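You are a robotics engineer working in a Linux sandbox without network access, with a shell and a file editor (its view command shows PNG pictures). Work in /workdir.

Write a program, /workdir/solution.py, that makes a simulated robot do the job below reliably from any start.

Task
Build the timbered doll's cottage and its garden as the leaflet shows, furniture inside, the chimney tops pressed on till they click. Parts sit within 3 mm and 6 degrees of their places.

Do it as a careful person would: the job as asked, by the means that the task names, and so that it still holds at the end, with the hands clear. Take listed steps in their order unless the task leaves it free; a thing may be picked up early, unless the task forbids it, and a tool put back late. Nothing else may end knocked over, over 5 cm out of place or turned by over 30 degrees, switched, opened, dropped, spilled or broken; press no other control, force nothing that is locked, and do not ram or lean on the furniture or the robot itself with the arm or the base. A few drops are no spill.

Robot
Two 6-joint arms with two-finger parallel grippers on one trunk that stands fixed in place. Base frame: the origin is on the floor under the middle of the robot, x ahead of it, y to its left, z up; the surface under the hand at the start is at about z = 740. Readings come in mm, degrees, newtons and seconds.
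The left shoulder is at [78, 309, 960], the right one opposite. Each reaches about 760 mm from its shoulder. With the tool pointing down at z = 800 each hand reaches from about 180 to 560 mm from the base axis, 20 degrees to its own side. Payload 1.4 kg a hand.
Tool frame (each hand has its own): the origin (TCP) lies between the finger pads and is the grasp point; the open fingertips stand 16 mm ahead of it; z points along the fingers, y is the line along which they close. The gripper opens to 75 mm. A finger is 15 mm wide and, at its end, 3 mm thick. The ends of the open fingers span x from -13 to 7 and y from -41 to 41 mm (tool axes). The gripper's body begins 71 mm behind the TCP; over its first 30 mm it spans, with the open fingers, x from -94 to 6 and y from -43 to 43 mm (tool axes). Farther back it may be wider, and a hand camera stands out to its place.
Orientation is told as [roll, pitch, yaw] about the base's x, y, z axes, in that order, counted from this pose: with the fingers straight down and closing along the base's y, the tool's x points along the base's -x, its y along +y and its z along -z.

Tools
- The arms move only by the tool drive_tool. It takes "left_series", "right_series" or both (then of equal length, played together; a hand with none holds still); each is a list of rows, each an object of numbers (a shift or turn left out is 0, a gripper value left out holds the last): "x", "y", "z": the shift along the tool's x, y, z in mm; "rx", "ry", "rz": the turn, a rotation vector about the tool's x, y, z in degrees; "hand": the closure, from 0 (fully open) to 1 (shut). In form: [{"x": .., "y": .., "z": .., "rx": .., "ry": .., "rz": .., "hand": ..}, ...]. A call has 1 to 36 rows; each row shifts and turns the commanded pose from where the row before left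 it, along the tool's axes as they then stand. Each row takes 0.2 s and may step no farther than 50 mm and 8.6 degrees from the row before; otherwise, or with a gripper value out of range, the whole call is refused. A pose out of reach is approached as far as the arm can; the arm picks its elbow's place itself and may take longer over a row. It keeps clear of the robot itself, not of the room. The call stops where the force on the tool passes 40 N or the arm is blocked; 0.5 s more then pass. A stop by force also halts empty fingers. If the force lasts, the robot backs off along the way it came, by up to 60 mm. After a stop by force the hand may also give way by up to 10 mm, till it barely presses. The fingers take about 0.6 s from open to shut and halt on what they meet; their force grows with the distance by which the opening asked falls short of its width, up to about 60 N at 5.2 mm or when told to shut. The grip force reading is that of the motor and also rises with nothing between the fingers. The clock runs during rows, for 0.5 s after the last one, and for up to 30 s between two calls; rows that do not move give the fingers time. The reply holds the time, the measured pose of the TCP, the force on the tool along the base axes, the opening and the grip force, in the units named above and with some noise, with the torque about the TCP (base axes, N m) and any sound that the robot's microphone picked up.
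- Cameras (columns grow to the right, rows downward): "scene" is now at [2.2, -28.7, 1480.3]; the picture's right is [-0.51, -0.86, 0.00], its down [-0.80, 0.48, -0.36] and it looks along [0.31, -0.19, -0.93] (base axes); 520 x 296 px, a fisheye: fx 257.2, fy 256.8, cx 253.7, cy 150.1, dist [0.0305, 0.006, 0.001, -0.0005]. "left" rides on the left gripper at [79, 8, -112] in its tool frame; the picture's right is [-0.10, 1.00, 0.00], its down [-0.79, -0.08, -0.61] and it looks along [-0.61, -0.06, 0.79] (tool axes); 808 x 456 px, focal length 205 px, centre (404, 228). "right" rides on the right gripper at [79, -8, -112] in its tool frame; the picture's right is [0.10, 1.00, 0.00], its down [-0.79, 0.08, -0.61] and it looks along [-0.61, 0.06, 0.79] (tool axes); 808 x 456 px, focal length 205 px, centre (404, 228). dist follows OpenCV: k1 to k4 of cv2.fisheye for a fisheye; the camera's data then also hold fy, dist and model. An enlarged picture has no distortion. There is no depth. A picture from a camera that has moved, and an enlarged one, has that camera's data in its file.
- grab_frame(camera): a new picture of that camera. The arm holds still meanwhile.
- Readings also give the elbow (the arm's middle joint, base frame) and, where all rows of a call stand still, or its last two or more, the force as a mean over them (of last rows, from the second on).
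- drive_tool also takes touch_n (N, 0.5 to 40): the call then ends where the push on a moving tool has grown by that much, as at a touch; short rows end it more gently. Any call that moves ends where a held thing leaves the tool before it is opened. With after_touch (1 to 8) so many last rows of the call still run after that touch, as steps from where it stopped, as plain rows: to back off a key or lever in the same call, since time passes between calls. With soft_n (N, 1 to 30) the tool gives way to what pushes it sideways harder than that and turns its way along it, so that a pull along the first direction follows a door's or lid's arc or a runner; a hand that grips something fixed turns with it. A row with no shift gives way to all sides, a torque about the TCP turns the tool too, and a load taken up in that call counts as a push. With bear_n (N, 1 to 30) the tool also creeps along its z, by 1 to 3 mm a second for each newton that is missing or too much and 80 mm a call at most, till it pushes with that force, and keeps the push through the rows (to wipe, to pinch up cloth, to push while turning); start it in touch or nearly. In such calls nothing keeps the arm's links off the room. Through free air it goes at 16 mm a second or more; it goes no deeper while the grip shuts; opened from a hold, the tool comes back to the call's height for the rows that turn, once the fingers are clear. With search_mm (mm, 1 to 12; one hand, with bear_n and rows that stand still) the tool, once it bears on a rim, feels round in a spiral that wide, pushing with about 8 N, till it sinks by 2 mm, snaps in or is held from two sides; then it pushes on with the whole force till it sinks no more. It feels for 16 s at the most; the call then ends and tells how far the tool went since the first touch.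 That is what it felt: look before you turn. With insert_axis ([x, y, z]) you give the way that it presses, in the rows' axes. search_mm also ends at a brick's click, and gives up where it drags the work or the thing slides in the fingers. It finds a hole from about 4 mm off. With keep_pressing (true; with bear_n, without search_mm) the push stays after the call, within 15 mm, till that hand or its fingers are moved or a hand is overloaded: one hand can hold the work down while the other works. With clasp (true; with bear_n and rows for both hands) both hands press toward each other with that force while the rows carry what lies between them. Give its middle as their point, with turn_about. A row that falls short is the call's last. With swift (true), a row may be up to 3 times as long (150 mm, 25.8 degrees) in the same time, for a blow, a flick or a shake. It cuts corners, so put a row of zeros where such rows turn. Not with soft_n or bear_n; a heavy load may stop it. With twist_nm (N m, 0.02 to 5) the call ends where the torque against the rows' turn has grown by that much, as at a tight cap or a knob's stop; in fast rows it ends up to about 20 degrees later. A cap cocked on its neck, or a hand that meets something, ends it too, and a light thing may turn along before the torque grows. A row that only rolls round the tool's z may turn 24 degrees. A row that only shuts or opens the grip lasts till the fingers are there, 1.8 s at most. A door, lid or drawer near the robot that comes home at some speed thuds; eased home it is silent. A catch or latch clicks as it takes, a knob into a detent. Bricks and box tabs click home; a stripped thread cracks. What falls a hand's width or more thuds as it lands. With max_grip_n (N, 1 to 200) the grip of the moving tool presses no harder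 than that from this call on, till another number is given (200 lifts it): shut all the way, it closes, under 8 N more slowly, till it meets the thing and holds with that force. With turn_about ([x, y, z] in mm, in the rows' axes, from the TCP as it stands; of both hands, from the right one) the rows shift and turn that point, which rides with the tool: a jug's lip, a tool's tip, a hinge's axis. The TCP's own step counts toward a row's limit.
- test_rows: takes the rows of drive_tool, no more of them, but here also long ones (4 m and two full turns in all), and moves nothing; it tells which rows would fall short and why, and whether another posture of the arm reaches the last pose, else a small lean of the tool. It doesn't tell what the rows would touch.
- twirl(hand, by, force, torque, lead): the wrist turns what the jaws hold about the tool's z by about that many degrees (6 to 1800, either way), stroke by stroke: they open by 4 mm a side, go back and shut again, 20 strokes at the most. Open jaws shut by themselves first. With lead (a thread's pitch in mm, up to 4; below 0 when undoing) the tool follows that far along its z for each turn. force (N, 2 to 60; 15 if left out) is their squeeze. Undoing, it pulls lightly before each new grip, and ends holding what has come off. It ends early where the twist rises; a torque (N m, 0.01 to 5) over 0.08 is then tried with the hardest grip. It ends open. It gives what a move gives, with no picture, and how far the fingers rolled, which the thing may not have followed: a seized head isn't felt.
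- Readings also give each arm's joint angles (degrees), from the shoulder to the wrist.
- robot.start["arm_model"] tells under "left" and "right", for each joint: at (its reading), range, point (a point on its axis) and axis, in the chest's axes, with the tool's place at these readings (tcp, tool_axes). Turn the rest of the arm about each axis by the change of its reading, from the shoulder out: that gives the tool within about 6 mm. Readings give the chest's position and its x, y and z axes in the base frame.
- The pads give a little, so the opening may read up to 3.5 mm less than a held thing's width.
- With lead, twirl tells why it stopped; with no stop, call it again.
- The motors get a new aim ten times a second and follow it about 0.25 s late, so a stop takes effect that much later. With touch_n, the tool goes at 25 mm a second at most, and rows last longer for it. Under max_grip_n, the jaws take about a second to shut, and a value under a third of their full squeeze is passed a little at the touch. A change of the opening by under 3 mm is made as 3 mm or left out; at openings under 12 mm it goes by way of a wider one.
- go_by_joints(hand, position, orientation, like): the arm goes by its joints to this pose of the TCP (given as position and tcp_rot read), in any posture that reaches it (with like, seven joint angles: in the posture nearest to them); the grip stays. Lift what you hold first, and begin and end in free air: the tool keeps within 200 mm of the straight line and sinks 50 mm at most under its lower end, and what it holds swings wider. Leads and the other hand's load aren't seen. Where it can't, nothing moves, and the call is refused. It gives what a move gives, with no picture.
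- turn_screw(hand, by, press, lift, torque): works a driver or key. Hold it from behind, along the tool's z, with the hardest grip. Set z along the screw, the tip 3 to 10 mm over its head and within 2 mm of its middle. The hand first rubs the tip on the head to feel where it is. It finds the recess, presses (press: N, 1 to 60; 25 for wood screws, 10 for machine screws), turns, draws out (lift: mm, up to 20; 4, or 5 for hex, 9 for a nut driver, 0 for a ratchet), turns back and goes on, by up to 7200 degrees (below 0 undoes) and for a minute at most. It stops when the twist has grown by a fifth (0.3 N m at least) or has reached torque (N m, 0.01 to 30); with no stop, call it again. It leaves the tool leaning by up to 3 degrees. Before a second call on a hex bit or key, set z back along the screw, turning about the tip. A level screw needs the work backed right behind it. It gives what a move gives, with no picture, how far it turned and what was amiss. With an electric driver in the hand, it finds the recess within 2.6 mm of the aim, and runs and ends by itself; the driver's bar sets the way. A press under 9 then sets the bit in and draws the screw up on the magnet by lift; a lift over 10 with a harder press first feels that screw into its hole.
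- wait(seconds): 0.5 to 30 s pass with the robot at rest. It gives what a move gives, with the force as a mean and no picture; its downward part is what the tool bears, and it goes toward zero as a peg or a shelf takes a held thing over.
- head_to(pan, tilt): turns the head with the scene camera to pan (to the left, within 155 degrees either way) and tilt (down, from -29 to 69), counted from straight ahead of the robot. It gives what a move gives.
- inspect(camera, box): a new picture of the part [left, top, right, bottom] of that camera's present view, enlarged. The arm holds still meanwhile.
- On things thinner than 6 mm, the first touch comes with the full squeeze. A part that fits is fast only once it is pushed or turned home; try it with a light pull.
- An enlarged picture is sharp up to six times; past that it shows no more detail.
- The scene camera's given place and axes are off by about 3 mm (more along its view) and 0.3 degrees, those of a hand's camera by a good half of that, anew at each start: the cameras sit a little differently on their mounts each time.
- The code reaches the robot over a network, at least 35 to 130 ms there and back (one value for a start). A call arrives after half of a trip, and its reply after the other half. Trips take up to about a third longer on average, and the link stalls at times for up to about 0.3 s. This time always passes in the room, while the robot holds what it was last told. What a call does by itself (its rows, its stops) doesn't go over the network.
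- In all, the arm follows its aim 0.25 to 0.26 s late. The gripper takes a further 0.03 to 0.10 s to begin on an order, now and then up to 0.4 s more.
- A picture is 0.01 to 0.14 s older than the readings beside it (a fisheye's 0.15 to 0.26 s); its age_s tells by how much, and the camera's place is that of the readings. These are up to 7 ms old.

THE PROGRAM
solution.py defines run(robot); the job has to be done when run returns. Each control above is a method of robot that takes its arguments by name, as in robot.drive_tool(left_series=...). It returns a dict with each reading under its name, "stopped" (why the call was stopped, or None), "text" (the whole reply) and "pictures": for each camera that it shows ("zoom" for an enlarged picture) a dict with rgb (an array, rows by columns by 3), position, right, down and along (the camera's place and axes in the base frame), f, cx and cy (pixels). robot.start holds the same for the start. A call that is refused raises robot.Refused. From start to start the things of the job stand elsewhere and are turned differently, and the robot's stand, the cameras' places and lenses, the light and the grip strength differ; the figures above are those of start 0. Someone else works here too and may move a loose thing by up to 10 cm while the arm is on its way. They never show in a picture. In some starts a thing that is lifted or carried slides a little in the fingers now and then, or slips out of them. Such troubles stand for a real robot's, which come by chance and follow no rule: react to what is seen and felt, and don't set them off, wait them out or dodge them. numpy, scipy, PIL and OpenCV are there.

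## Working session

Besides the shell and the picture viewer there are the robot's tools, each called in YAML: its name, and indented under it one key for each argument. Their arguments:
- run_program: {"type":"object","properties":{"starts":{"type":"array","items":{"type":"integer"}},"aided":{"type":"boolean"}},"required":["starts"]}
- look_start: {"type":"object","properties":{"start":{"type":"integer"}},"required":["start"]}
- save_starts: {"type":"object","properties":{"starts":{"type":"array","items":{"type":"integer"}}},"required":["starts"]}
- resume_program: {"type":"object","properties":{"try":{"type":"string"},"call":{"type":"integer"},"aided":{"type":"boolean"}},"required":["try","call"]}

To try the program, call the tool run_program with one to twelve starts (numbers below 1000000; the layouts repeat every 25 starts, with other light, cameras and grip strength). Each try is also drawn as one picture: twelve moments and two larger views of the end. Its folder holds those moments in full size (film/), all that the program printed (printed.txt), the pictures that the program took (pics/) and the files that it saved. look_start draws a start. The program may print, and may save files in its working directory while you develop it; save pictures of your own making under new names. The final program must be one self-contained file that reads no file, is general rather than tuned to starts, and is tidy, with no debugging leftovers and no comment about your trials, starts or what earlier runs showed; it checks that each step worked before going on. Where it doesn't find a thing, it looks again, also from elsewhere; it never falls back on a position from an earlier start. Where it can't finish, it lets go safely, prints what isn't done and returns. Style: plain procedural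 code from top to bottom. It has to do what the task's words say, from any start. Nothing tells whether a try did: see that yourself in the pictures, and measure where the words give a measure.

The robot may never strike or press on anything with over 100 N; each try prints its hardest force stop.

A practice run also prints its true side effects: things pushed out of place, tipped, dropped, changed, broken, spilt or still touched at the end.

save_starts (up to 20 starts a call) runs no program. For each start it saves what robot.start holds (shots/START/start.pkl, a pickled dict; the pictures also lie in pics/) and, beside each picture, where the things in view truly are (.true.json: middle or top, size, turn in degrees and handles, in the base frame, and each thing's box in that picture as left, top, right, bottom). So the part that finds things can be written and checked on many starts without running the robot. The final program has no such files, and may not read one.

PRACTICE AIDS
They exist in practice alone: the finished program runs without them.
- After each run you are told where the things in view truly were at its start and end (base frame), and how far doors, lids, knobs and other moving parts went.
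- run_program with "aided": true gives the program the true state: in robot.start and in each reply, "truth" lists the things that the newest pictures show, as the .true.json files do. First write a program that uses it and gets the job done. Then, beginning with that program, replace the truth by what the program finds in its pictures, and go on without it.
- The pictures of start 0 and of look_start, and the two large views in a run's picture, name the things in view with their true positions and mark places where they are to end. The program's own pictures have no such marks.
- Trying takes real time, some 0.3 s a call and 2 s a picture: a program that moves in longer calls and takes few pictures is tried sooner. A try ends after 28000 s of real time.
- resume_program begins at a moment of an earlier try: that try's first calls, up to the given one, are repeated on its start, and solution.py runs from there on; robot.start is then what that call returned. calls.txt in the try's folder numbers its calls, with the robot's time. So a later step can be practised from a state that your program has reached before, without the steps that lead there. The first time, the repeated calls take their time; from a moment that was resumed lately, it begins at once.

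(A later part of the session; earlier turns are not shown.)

```bash
cd /workdir && wc -l src/*.py && ls runs | tail -12
```

```text
   171 src/a_geom.py
   256 src/b_kit.py
   236 src/c_see.py
   186 src/d_arm.py
   148 src/e_plan.py
   376 src/e_route.py
   170 src/f_move.py
   184 src/g_look.py
   407 src/h_find.py
   446 src/i_work.py
   130 src/y_run.py
  2710 total
046_start15
047_start15
048_start15
049_start15
050_start0
050_start10
050_start17
050_start3
050_start5
050_start7
050_start8
050_start9
```

```bash
cd /workdir && cat src/e_route.py
```

```text
# ---------------------------------------------------------------------------
# Grips, and routes from where a part is to where it belongs
# ---------------------------------------------------------------------------

GROUND_CORNER, GROUND_SIZE = np.array([-400, -650]), np.array([600, 1300])  # of the height map, in cells of 1 mm
MARGINS, MARGIN_COSTS = (1, 2, 4, 7), np.array([np.inf, 3.0, 1.2, 0.4, 0.0])
LEANS = sorted(range(-27, 28, 3), key=abs)  # of the pads, where the arm cannot reach otherwise
BACK_OFF, STAND_OFF = 35.0, 65.0  # how far a hand waits from a part that lies, and from one in the other hand
TABLE_COST, HANDOVER_COST = 6.0, 8.0


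def backed(tool, distance):
    return tool @ pose(-distance * Z)


def ground_under(bodies, ground):
    """A height map with bodies added."""
    ground = ground.copy()
    for form, T in bodies:
        corners = apply(T, form["points"])[:, :2] - GROUND_CORNER
        (x0, y0), (x1, y1) = np.clip([corners.min(0), corners.max(0) + 1], 0, GROUND_SIZE).astype(int)
        spots = np.mgrid[x0:x1, y0:y1, :1].reshape(3, -1).T + np.r_[GROUND_CORNER + 0.5, 0]
        tops = 1e5 * (1 - cast([(form, T)], 1e5 * Z, spots - 1e5 * Z)[0])
        ground[x0:x1, y0:y1] = np.maximum(ground[x0:x1, y0:y1], tops.reshape(x1 - x0, y1 - y0))
    return ground


def ground_of(job, without=()):
    if "ground" not in job:
        job["ground"] = ground_under(FIXED + [(LEAFLET, np.eye(4)), (TRUNK, job["arms"]["left"]["kit"])],
                                     np.full(GROUND_SIZE, TABLE_Z, np.float32))
    return ground_under(part_bodies(job, list(without) + [part for part in job["parts"] if part["hand"]]), job["ground"])


def cells_of(points):
    """Where points lie in a flattened height map."""
    x, y = (np.clip(points[..., k] - GROUND_CORNER[k], 0, GROUND_SIZE[k] - 1).astype(np.int32) for k in (0, 1))
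    return x * np.int32(GROUND_SIZE[1]) + y


def widened(ground):
    """The height map grown by each of the margins."""
    return [cv2.dilate(ground, cv2.getStructuringElement(cv2.MORPH_ELLIPSE, (2 * r + 1, 2 * r + 1))).ravel() + 0.7 * r - 0.4
            for r in MARGINS]


def spread_out(poses, points):
    """Points, alike or each pose's own, as all the poses place them."""
    poses = poses.astype(np.float32)
    return points.astype(np.float32) @ np.swapaxes(poses[..., :3, :3], -1, -2) + poses[..., None, :3, 3]


def hand_distance(points, width, slack):
    """How far points in the tool's frame are from a hand that closes to width from slack a side wider."""
    x, y, z = points[..., 0], np.abs(points[..., 1]) - width / 2, points[..., 2]
    heights, rears, thicks = np.array(FINGER)[::-1].T
    finger = np.maximum.reduce([z - 16, x - FINGER_FRONT, 0.7 * (np.interp(z, heights, rears) - x),
                                y - slack - np.interp(z, heights, thicks), 5 * (0.9 - y)])
    palm = np.maximum.reduce([z + 56, np.abs(points[..., 1]) - 50, -102 - x, x - 108, np.minimum(x - 12, z + 96)])
    return np.minimum(finger, palm)


def grips_of(kind):
    """All ways to take a kind of part: the tool's poses in its frame, the widths, the costs and the pads' middles."""
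    if "grips" in kind:
        return kind["grips"]
    planes, grips, dice = kind["shape"]["planes"], [], np.random.default_rng(0)
    heights, rears, _ = np.array(FINGER)[::-1].T
    for rank, (axis, bounds) in enumerate(kind["faces"]):
        normal, extent = np.eye(3)[axis], np.ptp(bounds, axis=1)
        width, narrow = extent[axis], np.delete(extent, axis).min() < 14
        ticks = [[b.mean()] if k == axis else np.arange(b[0] + 0.75, b[1], 1.5) for k, b in enumerate(bounds)]
        face = np.stack(np.meshgrid(*ticks), -1).reshape(-1, 3)
        for side in (1, -1):
            surface = face + side * normal * (width / 2 - 0.2)
            face = face[(surface @ planes[..., :3].transpose(0, 2, 1) + planes[:, None, :, 3]).max(2).min(0) < 0.8]
        pitch = np.clip(extent / 8, 3, 12)
        spots = np.unique(np.round((face - bounds.mean(1)) / pitch), axis=0) * pitch + bounds.mean(1)
        for angle in range(0, 360, 10) if kind["turns"] or axis < 2 else (0,):
            for side in (1, -1):
                z = turn(normal, angle) @ np.roll(normal, 1)
                R = np.column_stack([np.cross(side * normal, z), side * normal, z])
                tips = np.concatenate([spots - ahead * z for ahead in ((9, 12, 14.5) if narrow else (9,))])
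                x, _, depth = np.moveaxis((face - tips[:, None]) @ R, -1, 0)
                inset = np.minimum.reduce([16 - depth, depth + 17, FINGER_FRONT - x, 0.7 * (x - np.interp(depth, heights, rears))])
                weight = np.clip(inset / 4, 0, 1)
                keep = (weight.sum(1) > 1) & (depth.min(1) > -45)
                weight, tips, swallowed = weight[keep], tips[keep], -depth[keep].min(1)
                area = weight.sum(1)
                pad = weight @ face / area[:, None]
                span = weight @ (face ** 2).sum(1) / area - (pad ** 2).sum(1)
                cost = (12 / (span + 1) + 8 / (area + 1) + np.linalg.norm((pad - kind["middle"])[:, :2], axis=1) / 18
                        + np.maximum(0, swallowed - 5) / 40)
                G = np.tile(pose(R=R), (len(tips), 1, 1))
                G[:, :3, 3] = tips
                room = hand_distance((kind["skin"] - tips[:, None]) @ R, width, 6).min(1, initial=9)
                cost = cost + np.clip((3 - room) / 1.5, 0, None) ** 2
                keep = np.flatnonzero((room > 0.9) & (cost < 14))
                keep = keep[np.argsort(cost[keep] + dice.random(len(keep)))[:7 if z[2] > 0.2 else 12 if rank and kind["turns"] else 45]]
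                grips.append((G[keep], np.full(len(keep), width), cost[keep], pad[keep]))
    kind["grips"] = dict(zip(("G", "width", "cost", "pad"), (np.concatenate(column) for column in zip(*grips))))
    return kind["grips"]


def variants(kind, T):
    """The poses that put a part where T does."""
    return np.array([T @ flat_pose(0, 0, 0, angle) for angle in kind["turns"] or range(0, 360, 15)])


def leaned(tools, pads, degrees):
    """Tool poses turned about the pads, so that the line they close along is out of level."""
    R = Rotation.from_rotvec(unit(np.cross(tools[:, :3, 1], Z)) * np.radians(degrees)).as_matrix()
    tools = tools.copy()
    tools[:, :3, :3], tools[:, :3, 3] = R @ tools[:, :3, :3], pads + np.einsum("ijk,ik->ij", R, tools[:, :3, 3] - pads)
    return tools


def reach_costs(arm, tools, rise):
    """What speaks against tool poses for the arm itself, which also has to rise and back off from them."""
    cost = np.full(len(tools), np.inf)
    k = np.flatnonzero((tools[:, 2, 2] < 0.2) & (np.abs(tools[:, 2, 1]) < 0.55) & ((tools[:, 2] @ HAND_CORNERS.T).min(1) > TABLE_Z))
    cost[k] = (np.arccos(np.clip(-tools[k, 2, 2], -1, 1)) / 0.9) ** 2 + 4 * tools[k, 2, 1] ** 2
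    for before, after in ((0, 0), (rise, 0), (0, -BACK_OFF)):
        cost[k] += rough_joints(arm, pose(before * Z) @ tools[k] @ pose(after * Z))[1] / 3
        k = k[np.isfinite(cost[k])]
    return cost


def trunk_room(aims, widths):
    """How far hands at reckoned poses are from the robot's platform and the feet of its arms, up to 50."""
    room, near = np.full(len(aims), 50.0), np.flatnonzero((aims[:, 0, 3] < 400) & (aims[:, 2, 3] < 1150))
    for some in np.array_split(near, len(near) // 300 + 1):
        x, y, z = np.moveaxis(spread_out(aims[some], HAND_HULL + HULL_OPENS * widths[some, None, None]), -1, 0)
        for beside, above in ((x - 160, np.maximum(z - 842, 785 - z)), (np.hypot(x - 60, np.abs(y) - 300) - 48, z - 985)):
            apart = np.where((beside > 0) & (above > 0), np.hypot(beside, above), np.maximum(beside, above))
            room[some] = np.minimum(room[some], apart.min(1))
    return room


def trunk_costs(arm, tools, widths):
    """What speaks against tool poses that the robot will hardly let its hand take, or come to."""
    rooms = [trunk_room(reckoned(arm, rough_joints(arm, backed(tools, back))[0] + SHOULDER_FRICTION), widths + 12) + back / 8
             for back in (0, BACK_OFF)]
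    return np.where(np.minimum(*rooms) > 2, np.clip((15 - np.minimum(*rooms)) / 3.5, 0, None) ** 2, np.inf)


def room_costs(tools, widths, grounds):
    """What speaks against tool poses in a height map's surroundings."""
    level = np.zeros(len(tools), int)
    k = np.arange(len(tools))
    for points, least in ((PALM_SWEEP, len(MARGINS)), (FINGER_SWEEP, 1)):
        local = points if least > 1 else points + np.sign(points[:, 1:2]) * widths[k, None, None] / 2 * Y
        placed = spread_out(tools[k], local)
        cells, level[:] = cells_of(placed), 0
        level[k] = least - 1 + sum((placed[..., 2] > ground[cells]).all(1) for ground in grounds[least - 1:])
        k = np.flatnonzero(level >= least)
    return MARGIN_COSTS[level]


def stances(arm, grips, poses, rise, grounds=None, leans=(0,)):
    """For each grip the least cost of holding a part at one of the poses, which pose that is, and the lean."""
    tools = (poses[None] @ grips["G"][:, None]).reshape(-1, 4, 4)
    pads = spread_out(poses, grips["pad"]).transpose(1, 0, 2).reshape(-1, 3)
    widths, cost, lean = np.repeat(grips["width"], len(poses)), np.full(len(tools), np.inf), np.zeros(len(tools))
    for degrees in leans:
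        k = np.flatnonzero(np.isinf(cost) & (tools[:, 2, 2] < 0.2) & (np.abs(tools[:, 2, 1]) < (0.1 if degrees else 1)))
        if len(k):
            tried = leaned(tools[k], pads[k], degrees)
            cost[k], lean[k] = reach_costs(arm, tried, rise) + (degrees != 0) * (2 + (degrees / 8) ** 2), degrees
            tools[k] = np.where(np.isfinite(cost[k])[:, None, None], tried, tools[k])
    if grounds is not None:
        k = np.flatnonzero(np.isfinite(cost))
        for some in np.array_split(k, len(k) // 500 + 1):
            cost[some] += room_costs(tools[some], widths[some], grounds)
        k = np.flatnonzero(np.isfinite(cost))
        if len(k):
            cost[k] += trunk_costs(arm, tools[k], widths[k])
    which = cost.reshape(-1, len(poses)).argmin(1)
    best = np.arange(len(which)) * len(poses) + which
    return {"cost": cost[best], "T": poses[which], "lean": lean[best], "tool": tools[best]}


def goal_stances(job, part, arm, grips, grounds):
    """Stances at a part's goal. A panel may be let go part way down its grooves, or leaning in their mouths."""
    kind, depth, best = KINDS[part["kind"]], part["depth"], None
    ways = [(depth, LEANS[:1], 0), (25, LEANS[:1], 1.5), (8, LEANS[1:], 1.5)][:3 if depth > 25 else 1]
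    for sunk, leans, extra in ways:
        if best is None or (best["cost"] + grips["cost"]).min() > extra + 2:
            way = stances(arm, grips, variants(kind, shifted(goal_of(job, part), (depth - sunk) * Z)), sunk + 16, grounds, leans)
            blind = 4 * np.clip(way["tool"][:, 2, :3] @ arm["mount"][:3, 2] + 0.35, 0, None)
            way.update(cost=way["cost"] + extra + blind + bad_luck(part, arm["hand"], way["tool"]), sunk=np.full(len(blind), sunk))
            if best is not None:
                kept = best["cost"] <= way["cost"]
                for name in way:
                    way[name][kept] = best[name][kept]
            best = way
    return best


def resting_places(job, kind, ground, rests):
    """Free places on the mat or beside it where a part can be put down in one of the rests."""
    dice, count = job["dice"], 2500
    middle = (job["arms"]["left"]["kit"] @ [380, 0, 0, 1])[:2]
    spots = dice.uniform((MAT_BOX[0], -520), (MAT_BOX[1], 520), (count, 2))
    on_mat = ground.ravel()[cells_of(spots)] > TABLE_Z / 2
    poses = np.array([flat_pose(*spot, TABLE_Z * (not high), dice.uniform(0, 360)) @ rests[dice.integers(len(rests))]
                      for spot, high in zip(spots, on_mat)])
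    cells = cells_of(spread_out(poses, kind["skin"][::1 + len(kind["skin"]) // 300]))
    room = np.where(on_mat, *(cv2.distanceTransform(np.uint8(np.abs(ground - level) < 0.5), cv2.DIST_L2, 3).ravel()[cells].min(1)
                              for level in (0, TABLE_Z)))
    order = np.argsort(np.linalg.norm(spots - middle, axis=1) / 12 - np.minimum(room, 30) + dice.uniform(0, 12, count))
    return poses[order[room[order] > 6][:70]]


def handover_costs(kind, grips):
    """For each pair of grips, what speaks against two hands having them at once, and the part's turn between them."""
    turns = np.array([flat_pose(0, 0, 0, angle) for angle in kind["turns"] or (0, 90, 180, 270)])
    between = np.linalg.inv(grips["G"])[:, None, None] @ turns[None, None] @ grips["G"][None, :, None]
    room = np.full(between.shape[:3], -1.0)
    a, b, c = np.nonzero(between[..., 2, 2] < 0.5)
    for some in np.array_split(np.arange(len(a)), len(a) // 2000 + 1):
        points = HAND_OUTLINE + np.sign(HAND_OUTLINE[:, 1:2]) * (grips["width"][b[some], None, None] / 2) * Y
        room[a[some], b[some], c[some]] = hand_distance(spread_out(between[a[some], b[some], c[some]], points),
                                                        grips["width"][a[some], None], 6).min(1)
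    room = np.minimum(room, room.transpose(1, 0, 2)[..., -np.arange(len(turns))])
    cost = np.where(room > 3, np.clip((9 - room) / 4, 0, None) ** 2, np.inf)
    return cost.min(2), turns[cost.argmin(2)]


def meeting_pose(job, giver, given, taken, width):
    """A pose in the air at which a part can pass from one grip to another that is so wide, or None."""
    arms = job["arms"][giver], job["arms"][other_hand(giver)]
    poses = np.tile(np.eye(4), (4000, 1, 1))
    poses[:, :3, :3] = Rotation.from_quat(job["dice"].normal(size=(len(poses), 4))).as_matrix()
    poses[:, :3, 3] = apply(arms[0]["kit"], job["dice"].uniform((330, -120, 930), (480, 120, 1050), (len(poses), 3)))
    cost = sum(rough_joints(arm, poses @ backed(G, back))[1] / 2 + (poses @ G)[:, 2, 2] / 2
               for arm, G in zip(arms, (given, taken)) for back in (0, STAND_OFF))
    arounds = [surroundings(job, arm["hand"], other_arm=False) for arm in arms]
    for k in np.argsort(cost)[:25]:
        if np.isfinite(cost[k]):
            q = [joints_for(arm, poses[k] @ G) for arm, G in zip(arms, (given, taken))]
            giving, waiting = arm_bodies(arms[0], q[0]), joints_for(arms[1], poses[k] @ backed(taken, STAND_OFF))
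            if (all(arm_clearance(arm, around, angles, 30, 30) >= 25 for arm, around, angles in zip(arms, arounds, q))
                    and arm_clearance(arms[1], obstacles(giving[3:]), q[1], 30, 20) >= 15
                    and arm_clearance(arms[1], arounds[1], waiting, width + 12, 20) >= 15
                    and arm_clearance(arms[1], obstacles(giving), waiting, width + 12, 20) >= 8):
                return poses[k]
    return None


def some_of(grips, k):
    return {name: column[k] for name, column in grips.items()}


def held_grip(part):
    return {"G": inverse(part["in hand"])[None], "width": np.array([part["width"]]), "cost": np.zeros(1), "pad": part["pad"][None]}


def rise_at(part, T):
    """How far a part at T has to be lifted to be well free."""
    return 12 + (part["depth"] if gap(T, part["goal"])[0] < part["depth"] + 5 else 13)


def arm_fits(job, part, hand, tool):
    """Whether the arm's links are clear with its tool there."""
    arm = job["arms"][hand]
    T, P, A, _ = true_chain(arm, joints_for(arm, tool), np.zeros(6))
    around = surroundings(job, hand, [part], other_arm=False)
    return all(clearance(around, apply(L, link), 15) > 12 for L, link in zip(link_poses(T, P, A), LINK_SKINS))


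def bad_luck(part, hand, tools):
    """What speaks against tool poses that are like those which have been tried before."""
    cost = np.zeros(len(tools))
    for tried_hand, tried in part["tried"]:
        unlike = np.linalg.norm(tools[:, :3, 3] - tried[:3, 3], axis=1) / 15 + np.linalg.norm(tools[:, :3, :3] - tried[:3, :3], axis=(1, 2))
        cost += 1.5 * np.clip(1 - unlike, 0, 1) * (tried_hand == hand)
    return cost


def next_leg(job, part):
    """The best next thing to do with a part: to "take" it, or else to bring it to the "goal", "table" or other "hand"."""
    for thorough in (False, True, True, True):
        leg = plan_route(job, part, thorough)
        if leg:
            return leg
        if thorough and not part["hand"] and not KINDS[part["kind"]]["turns"]:
            part["T"] = part["T"] @ flat_pose(0, 0, 0, 5)
    return None


def plan_route(job, part, thorough):
    """The first leg of the cheapest route. Changes of grip are weighed if they promise much, or if asked to be thorough."""
    kind, arms = KINDS[part["kind"]], [job["arms"][hand] for hand in HANDS]
    ground = ground_of(job, [part])
    grounds, grips = widened(ground), grips_of(kind)

    def at_goal(grips):
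        return [goal_stances(job, part, arm, grips, grounds) for arm in arms]

    if part["hand"]:
        held = held_grip(part)
        ends = at_goal(held)
        h = HANDS.index(part["hand"])
        if ends[h]["cost"][0] < part["expected"] + 2 and arm_fits(job, part, HANDS[h], ends[h]["tool"][0]):
            return dict(some_of(ends[h], 0), to="goal")
        grips = {name: np.concatenate([held[name], grips[name]]) for name in grips}
        start = np.full((2, len(grips["G"])), np.inf)
        start[h, 0] = 0
    else:
        picks = [stances(arm, grips, variants(kind, part["T"]), rise_at(part, part["T"]), grounds, LEANS) for arm in arms]
        # A light grip with leaning pads lifts a part straight only from over its middle.
        askew = np.linalg.norm((grips["pad"] - kind["middle"]) @ part["T"][:2, :3].T, axis=1) / 4
        start = grips["cost"] + [pick["cost"] + askew * (pick["lean"] != 0) + bad_luck(part, hand, pick["tool"])
                                 for hand, pick in zip(HANDS, picks)]
    ends = at_goal(grips)
    end = np.array([stance["cost"] for stance in ends])
    places, table, pair, few = [], np.zeros((0,) + end.shape), np.zeros((0, 0)), np.zeros(0, int)
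    if np.isinf(start).all():
        return None
    if thorough or not (start + end).min() < start.min() + (end + grips["cost"]).min() + TABLE_COST:
        noise = job["dice"].exponential(1.5, end.shape[1])
        ranked = [np.argsort(cost + noise)[:np.isfinite(cost).sum()] for cost in [*start, *(end + grips["cost"])]]
        many, few = (np.unique(np.concatenate([order[:count] for order in ranked])) for count in (200, 45))
        rests = [rest for rest in rests_of(kind, 0.25) if rest[2, 3] + kind["middle"] @ rest[2, :3] > 4]
        places = resting_places(job, kind, ground, rests) if rests else []
        table = np.full((len(places),) + end.shape, np.inf)
        for m, place in enumerate(places):
            for h, arm in enumerate(arms):
                table[m, h, many] = stances(arm, some_of(grips, many), variants(kind, place)[::1 + 2 * (not kind["turns"])], 40)["cost"]
        pair, pair_turns = handover_costs(kind, some_of(grips, few))
    checked = {}
    for _ in range(400):
        to_go = end
        for _ in range(2):
            onward = to_go + grips["cost"]
            by_table = table + (table + onward).min((1, 2), keepdims=True) + TABLE_COST
            by_hand = np.full(end.shape + (len(few),), np.inf)
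            by_hand[:, few] = pair + onward[::-1, None, few] + HANDOVER_COST
            options = np.array([end, by_table.min(0, initial=np.inf), by_hand.min(2, initial=np.inf)])
            to_go = options.min(0)
        h, g = np.unravel_index((start + to_go).argmin(), end.shape)
        if np.isinf(start[h, g] + to_go[h, g]):
            break
        way = options[:, h, g].argmin()
        if way == 0:
            leg = dict(some_of(ends[h], g), to="goal")
            if not arm_fits(job, part, HANDS[h], leg["tool"]):
                end[h, g] = np.inf
                continue
        elif way == 1:
            m = by_table[:, h, g].argmin()
            if m not in checked:
                checked[m] = [stances(arm, some_of(grips, many), variants(kind, places[m]), 40, grounds) for arm in arms]
                table[m][:, many] = [stance["cost"] for stance in checked[m]]
                continue
            leg = dict(some_of(checked[m][h], np.searchsorted(many, g)), to="table")
            if not arm_fits(job, part, HANDS[h], leg["tool"]):
                table[m, h, g] = np.inf
                continue
        else:
            a, b = np.searchsorted(few, g), by_hand[h, g].argmin()
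            leg = dict(some_of(grips, few[b]), to="hand", turn=pair_turns[a, b], expected=end[1 - h, few[b]])
            leg["T"] = meeting_pose(job, HANDS[h], grips["G"][g], leg["turn"] @ leg["G"], leg["width"])
            if leg["T"] is None:
                pair[a, b] = np.inf
                continue
        if part["hand"]:
            return leg
        if arm_fits(job, part, HANDS[h], picks[h]["tool"][g]):
            return {**some_of(picks[h], g), **some_of(grips, g), "to": "take", "hand": HANDS[h], "then": leg,
                    "total": start[h, g] + to_go[h, g], "expected": end[h, g] if way == 0 else -np.inf}
        start[h, g] = np.inf
    return None
```

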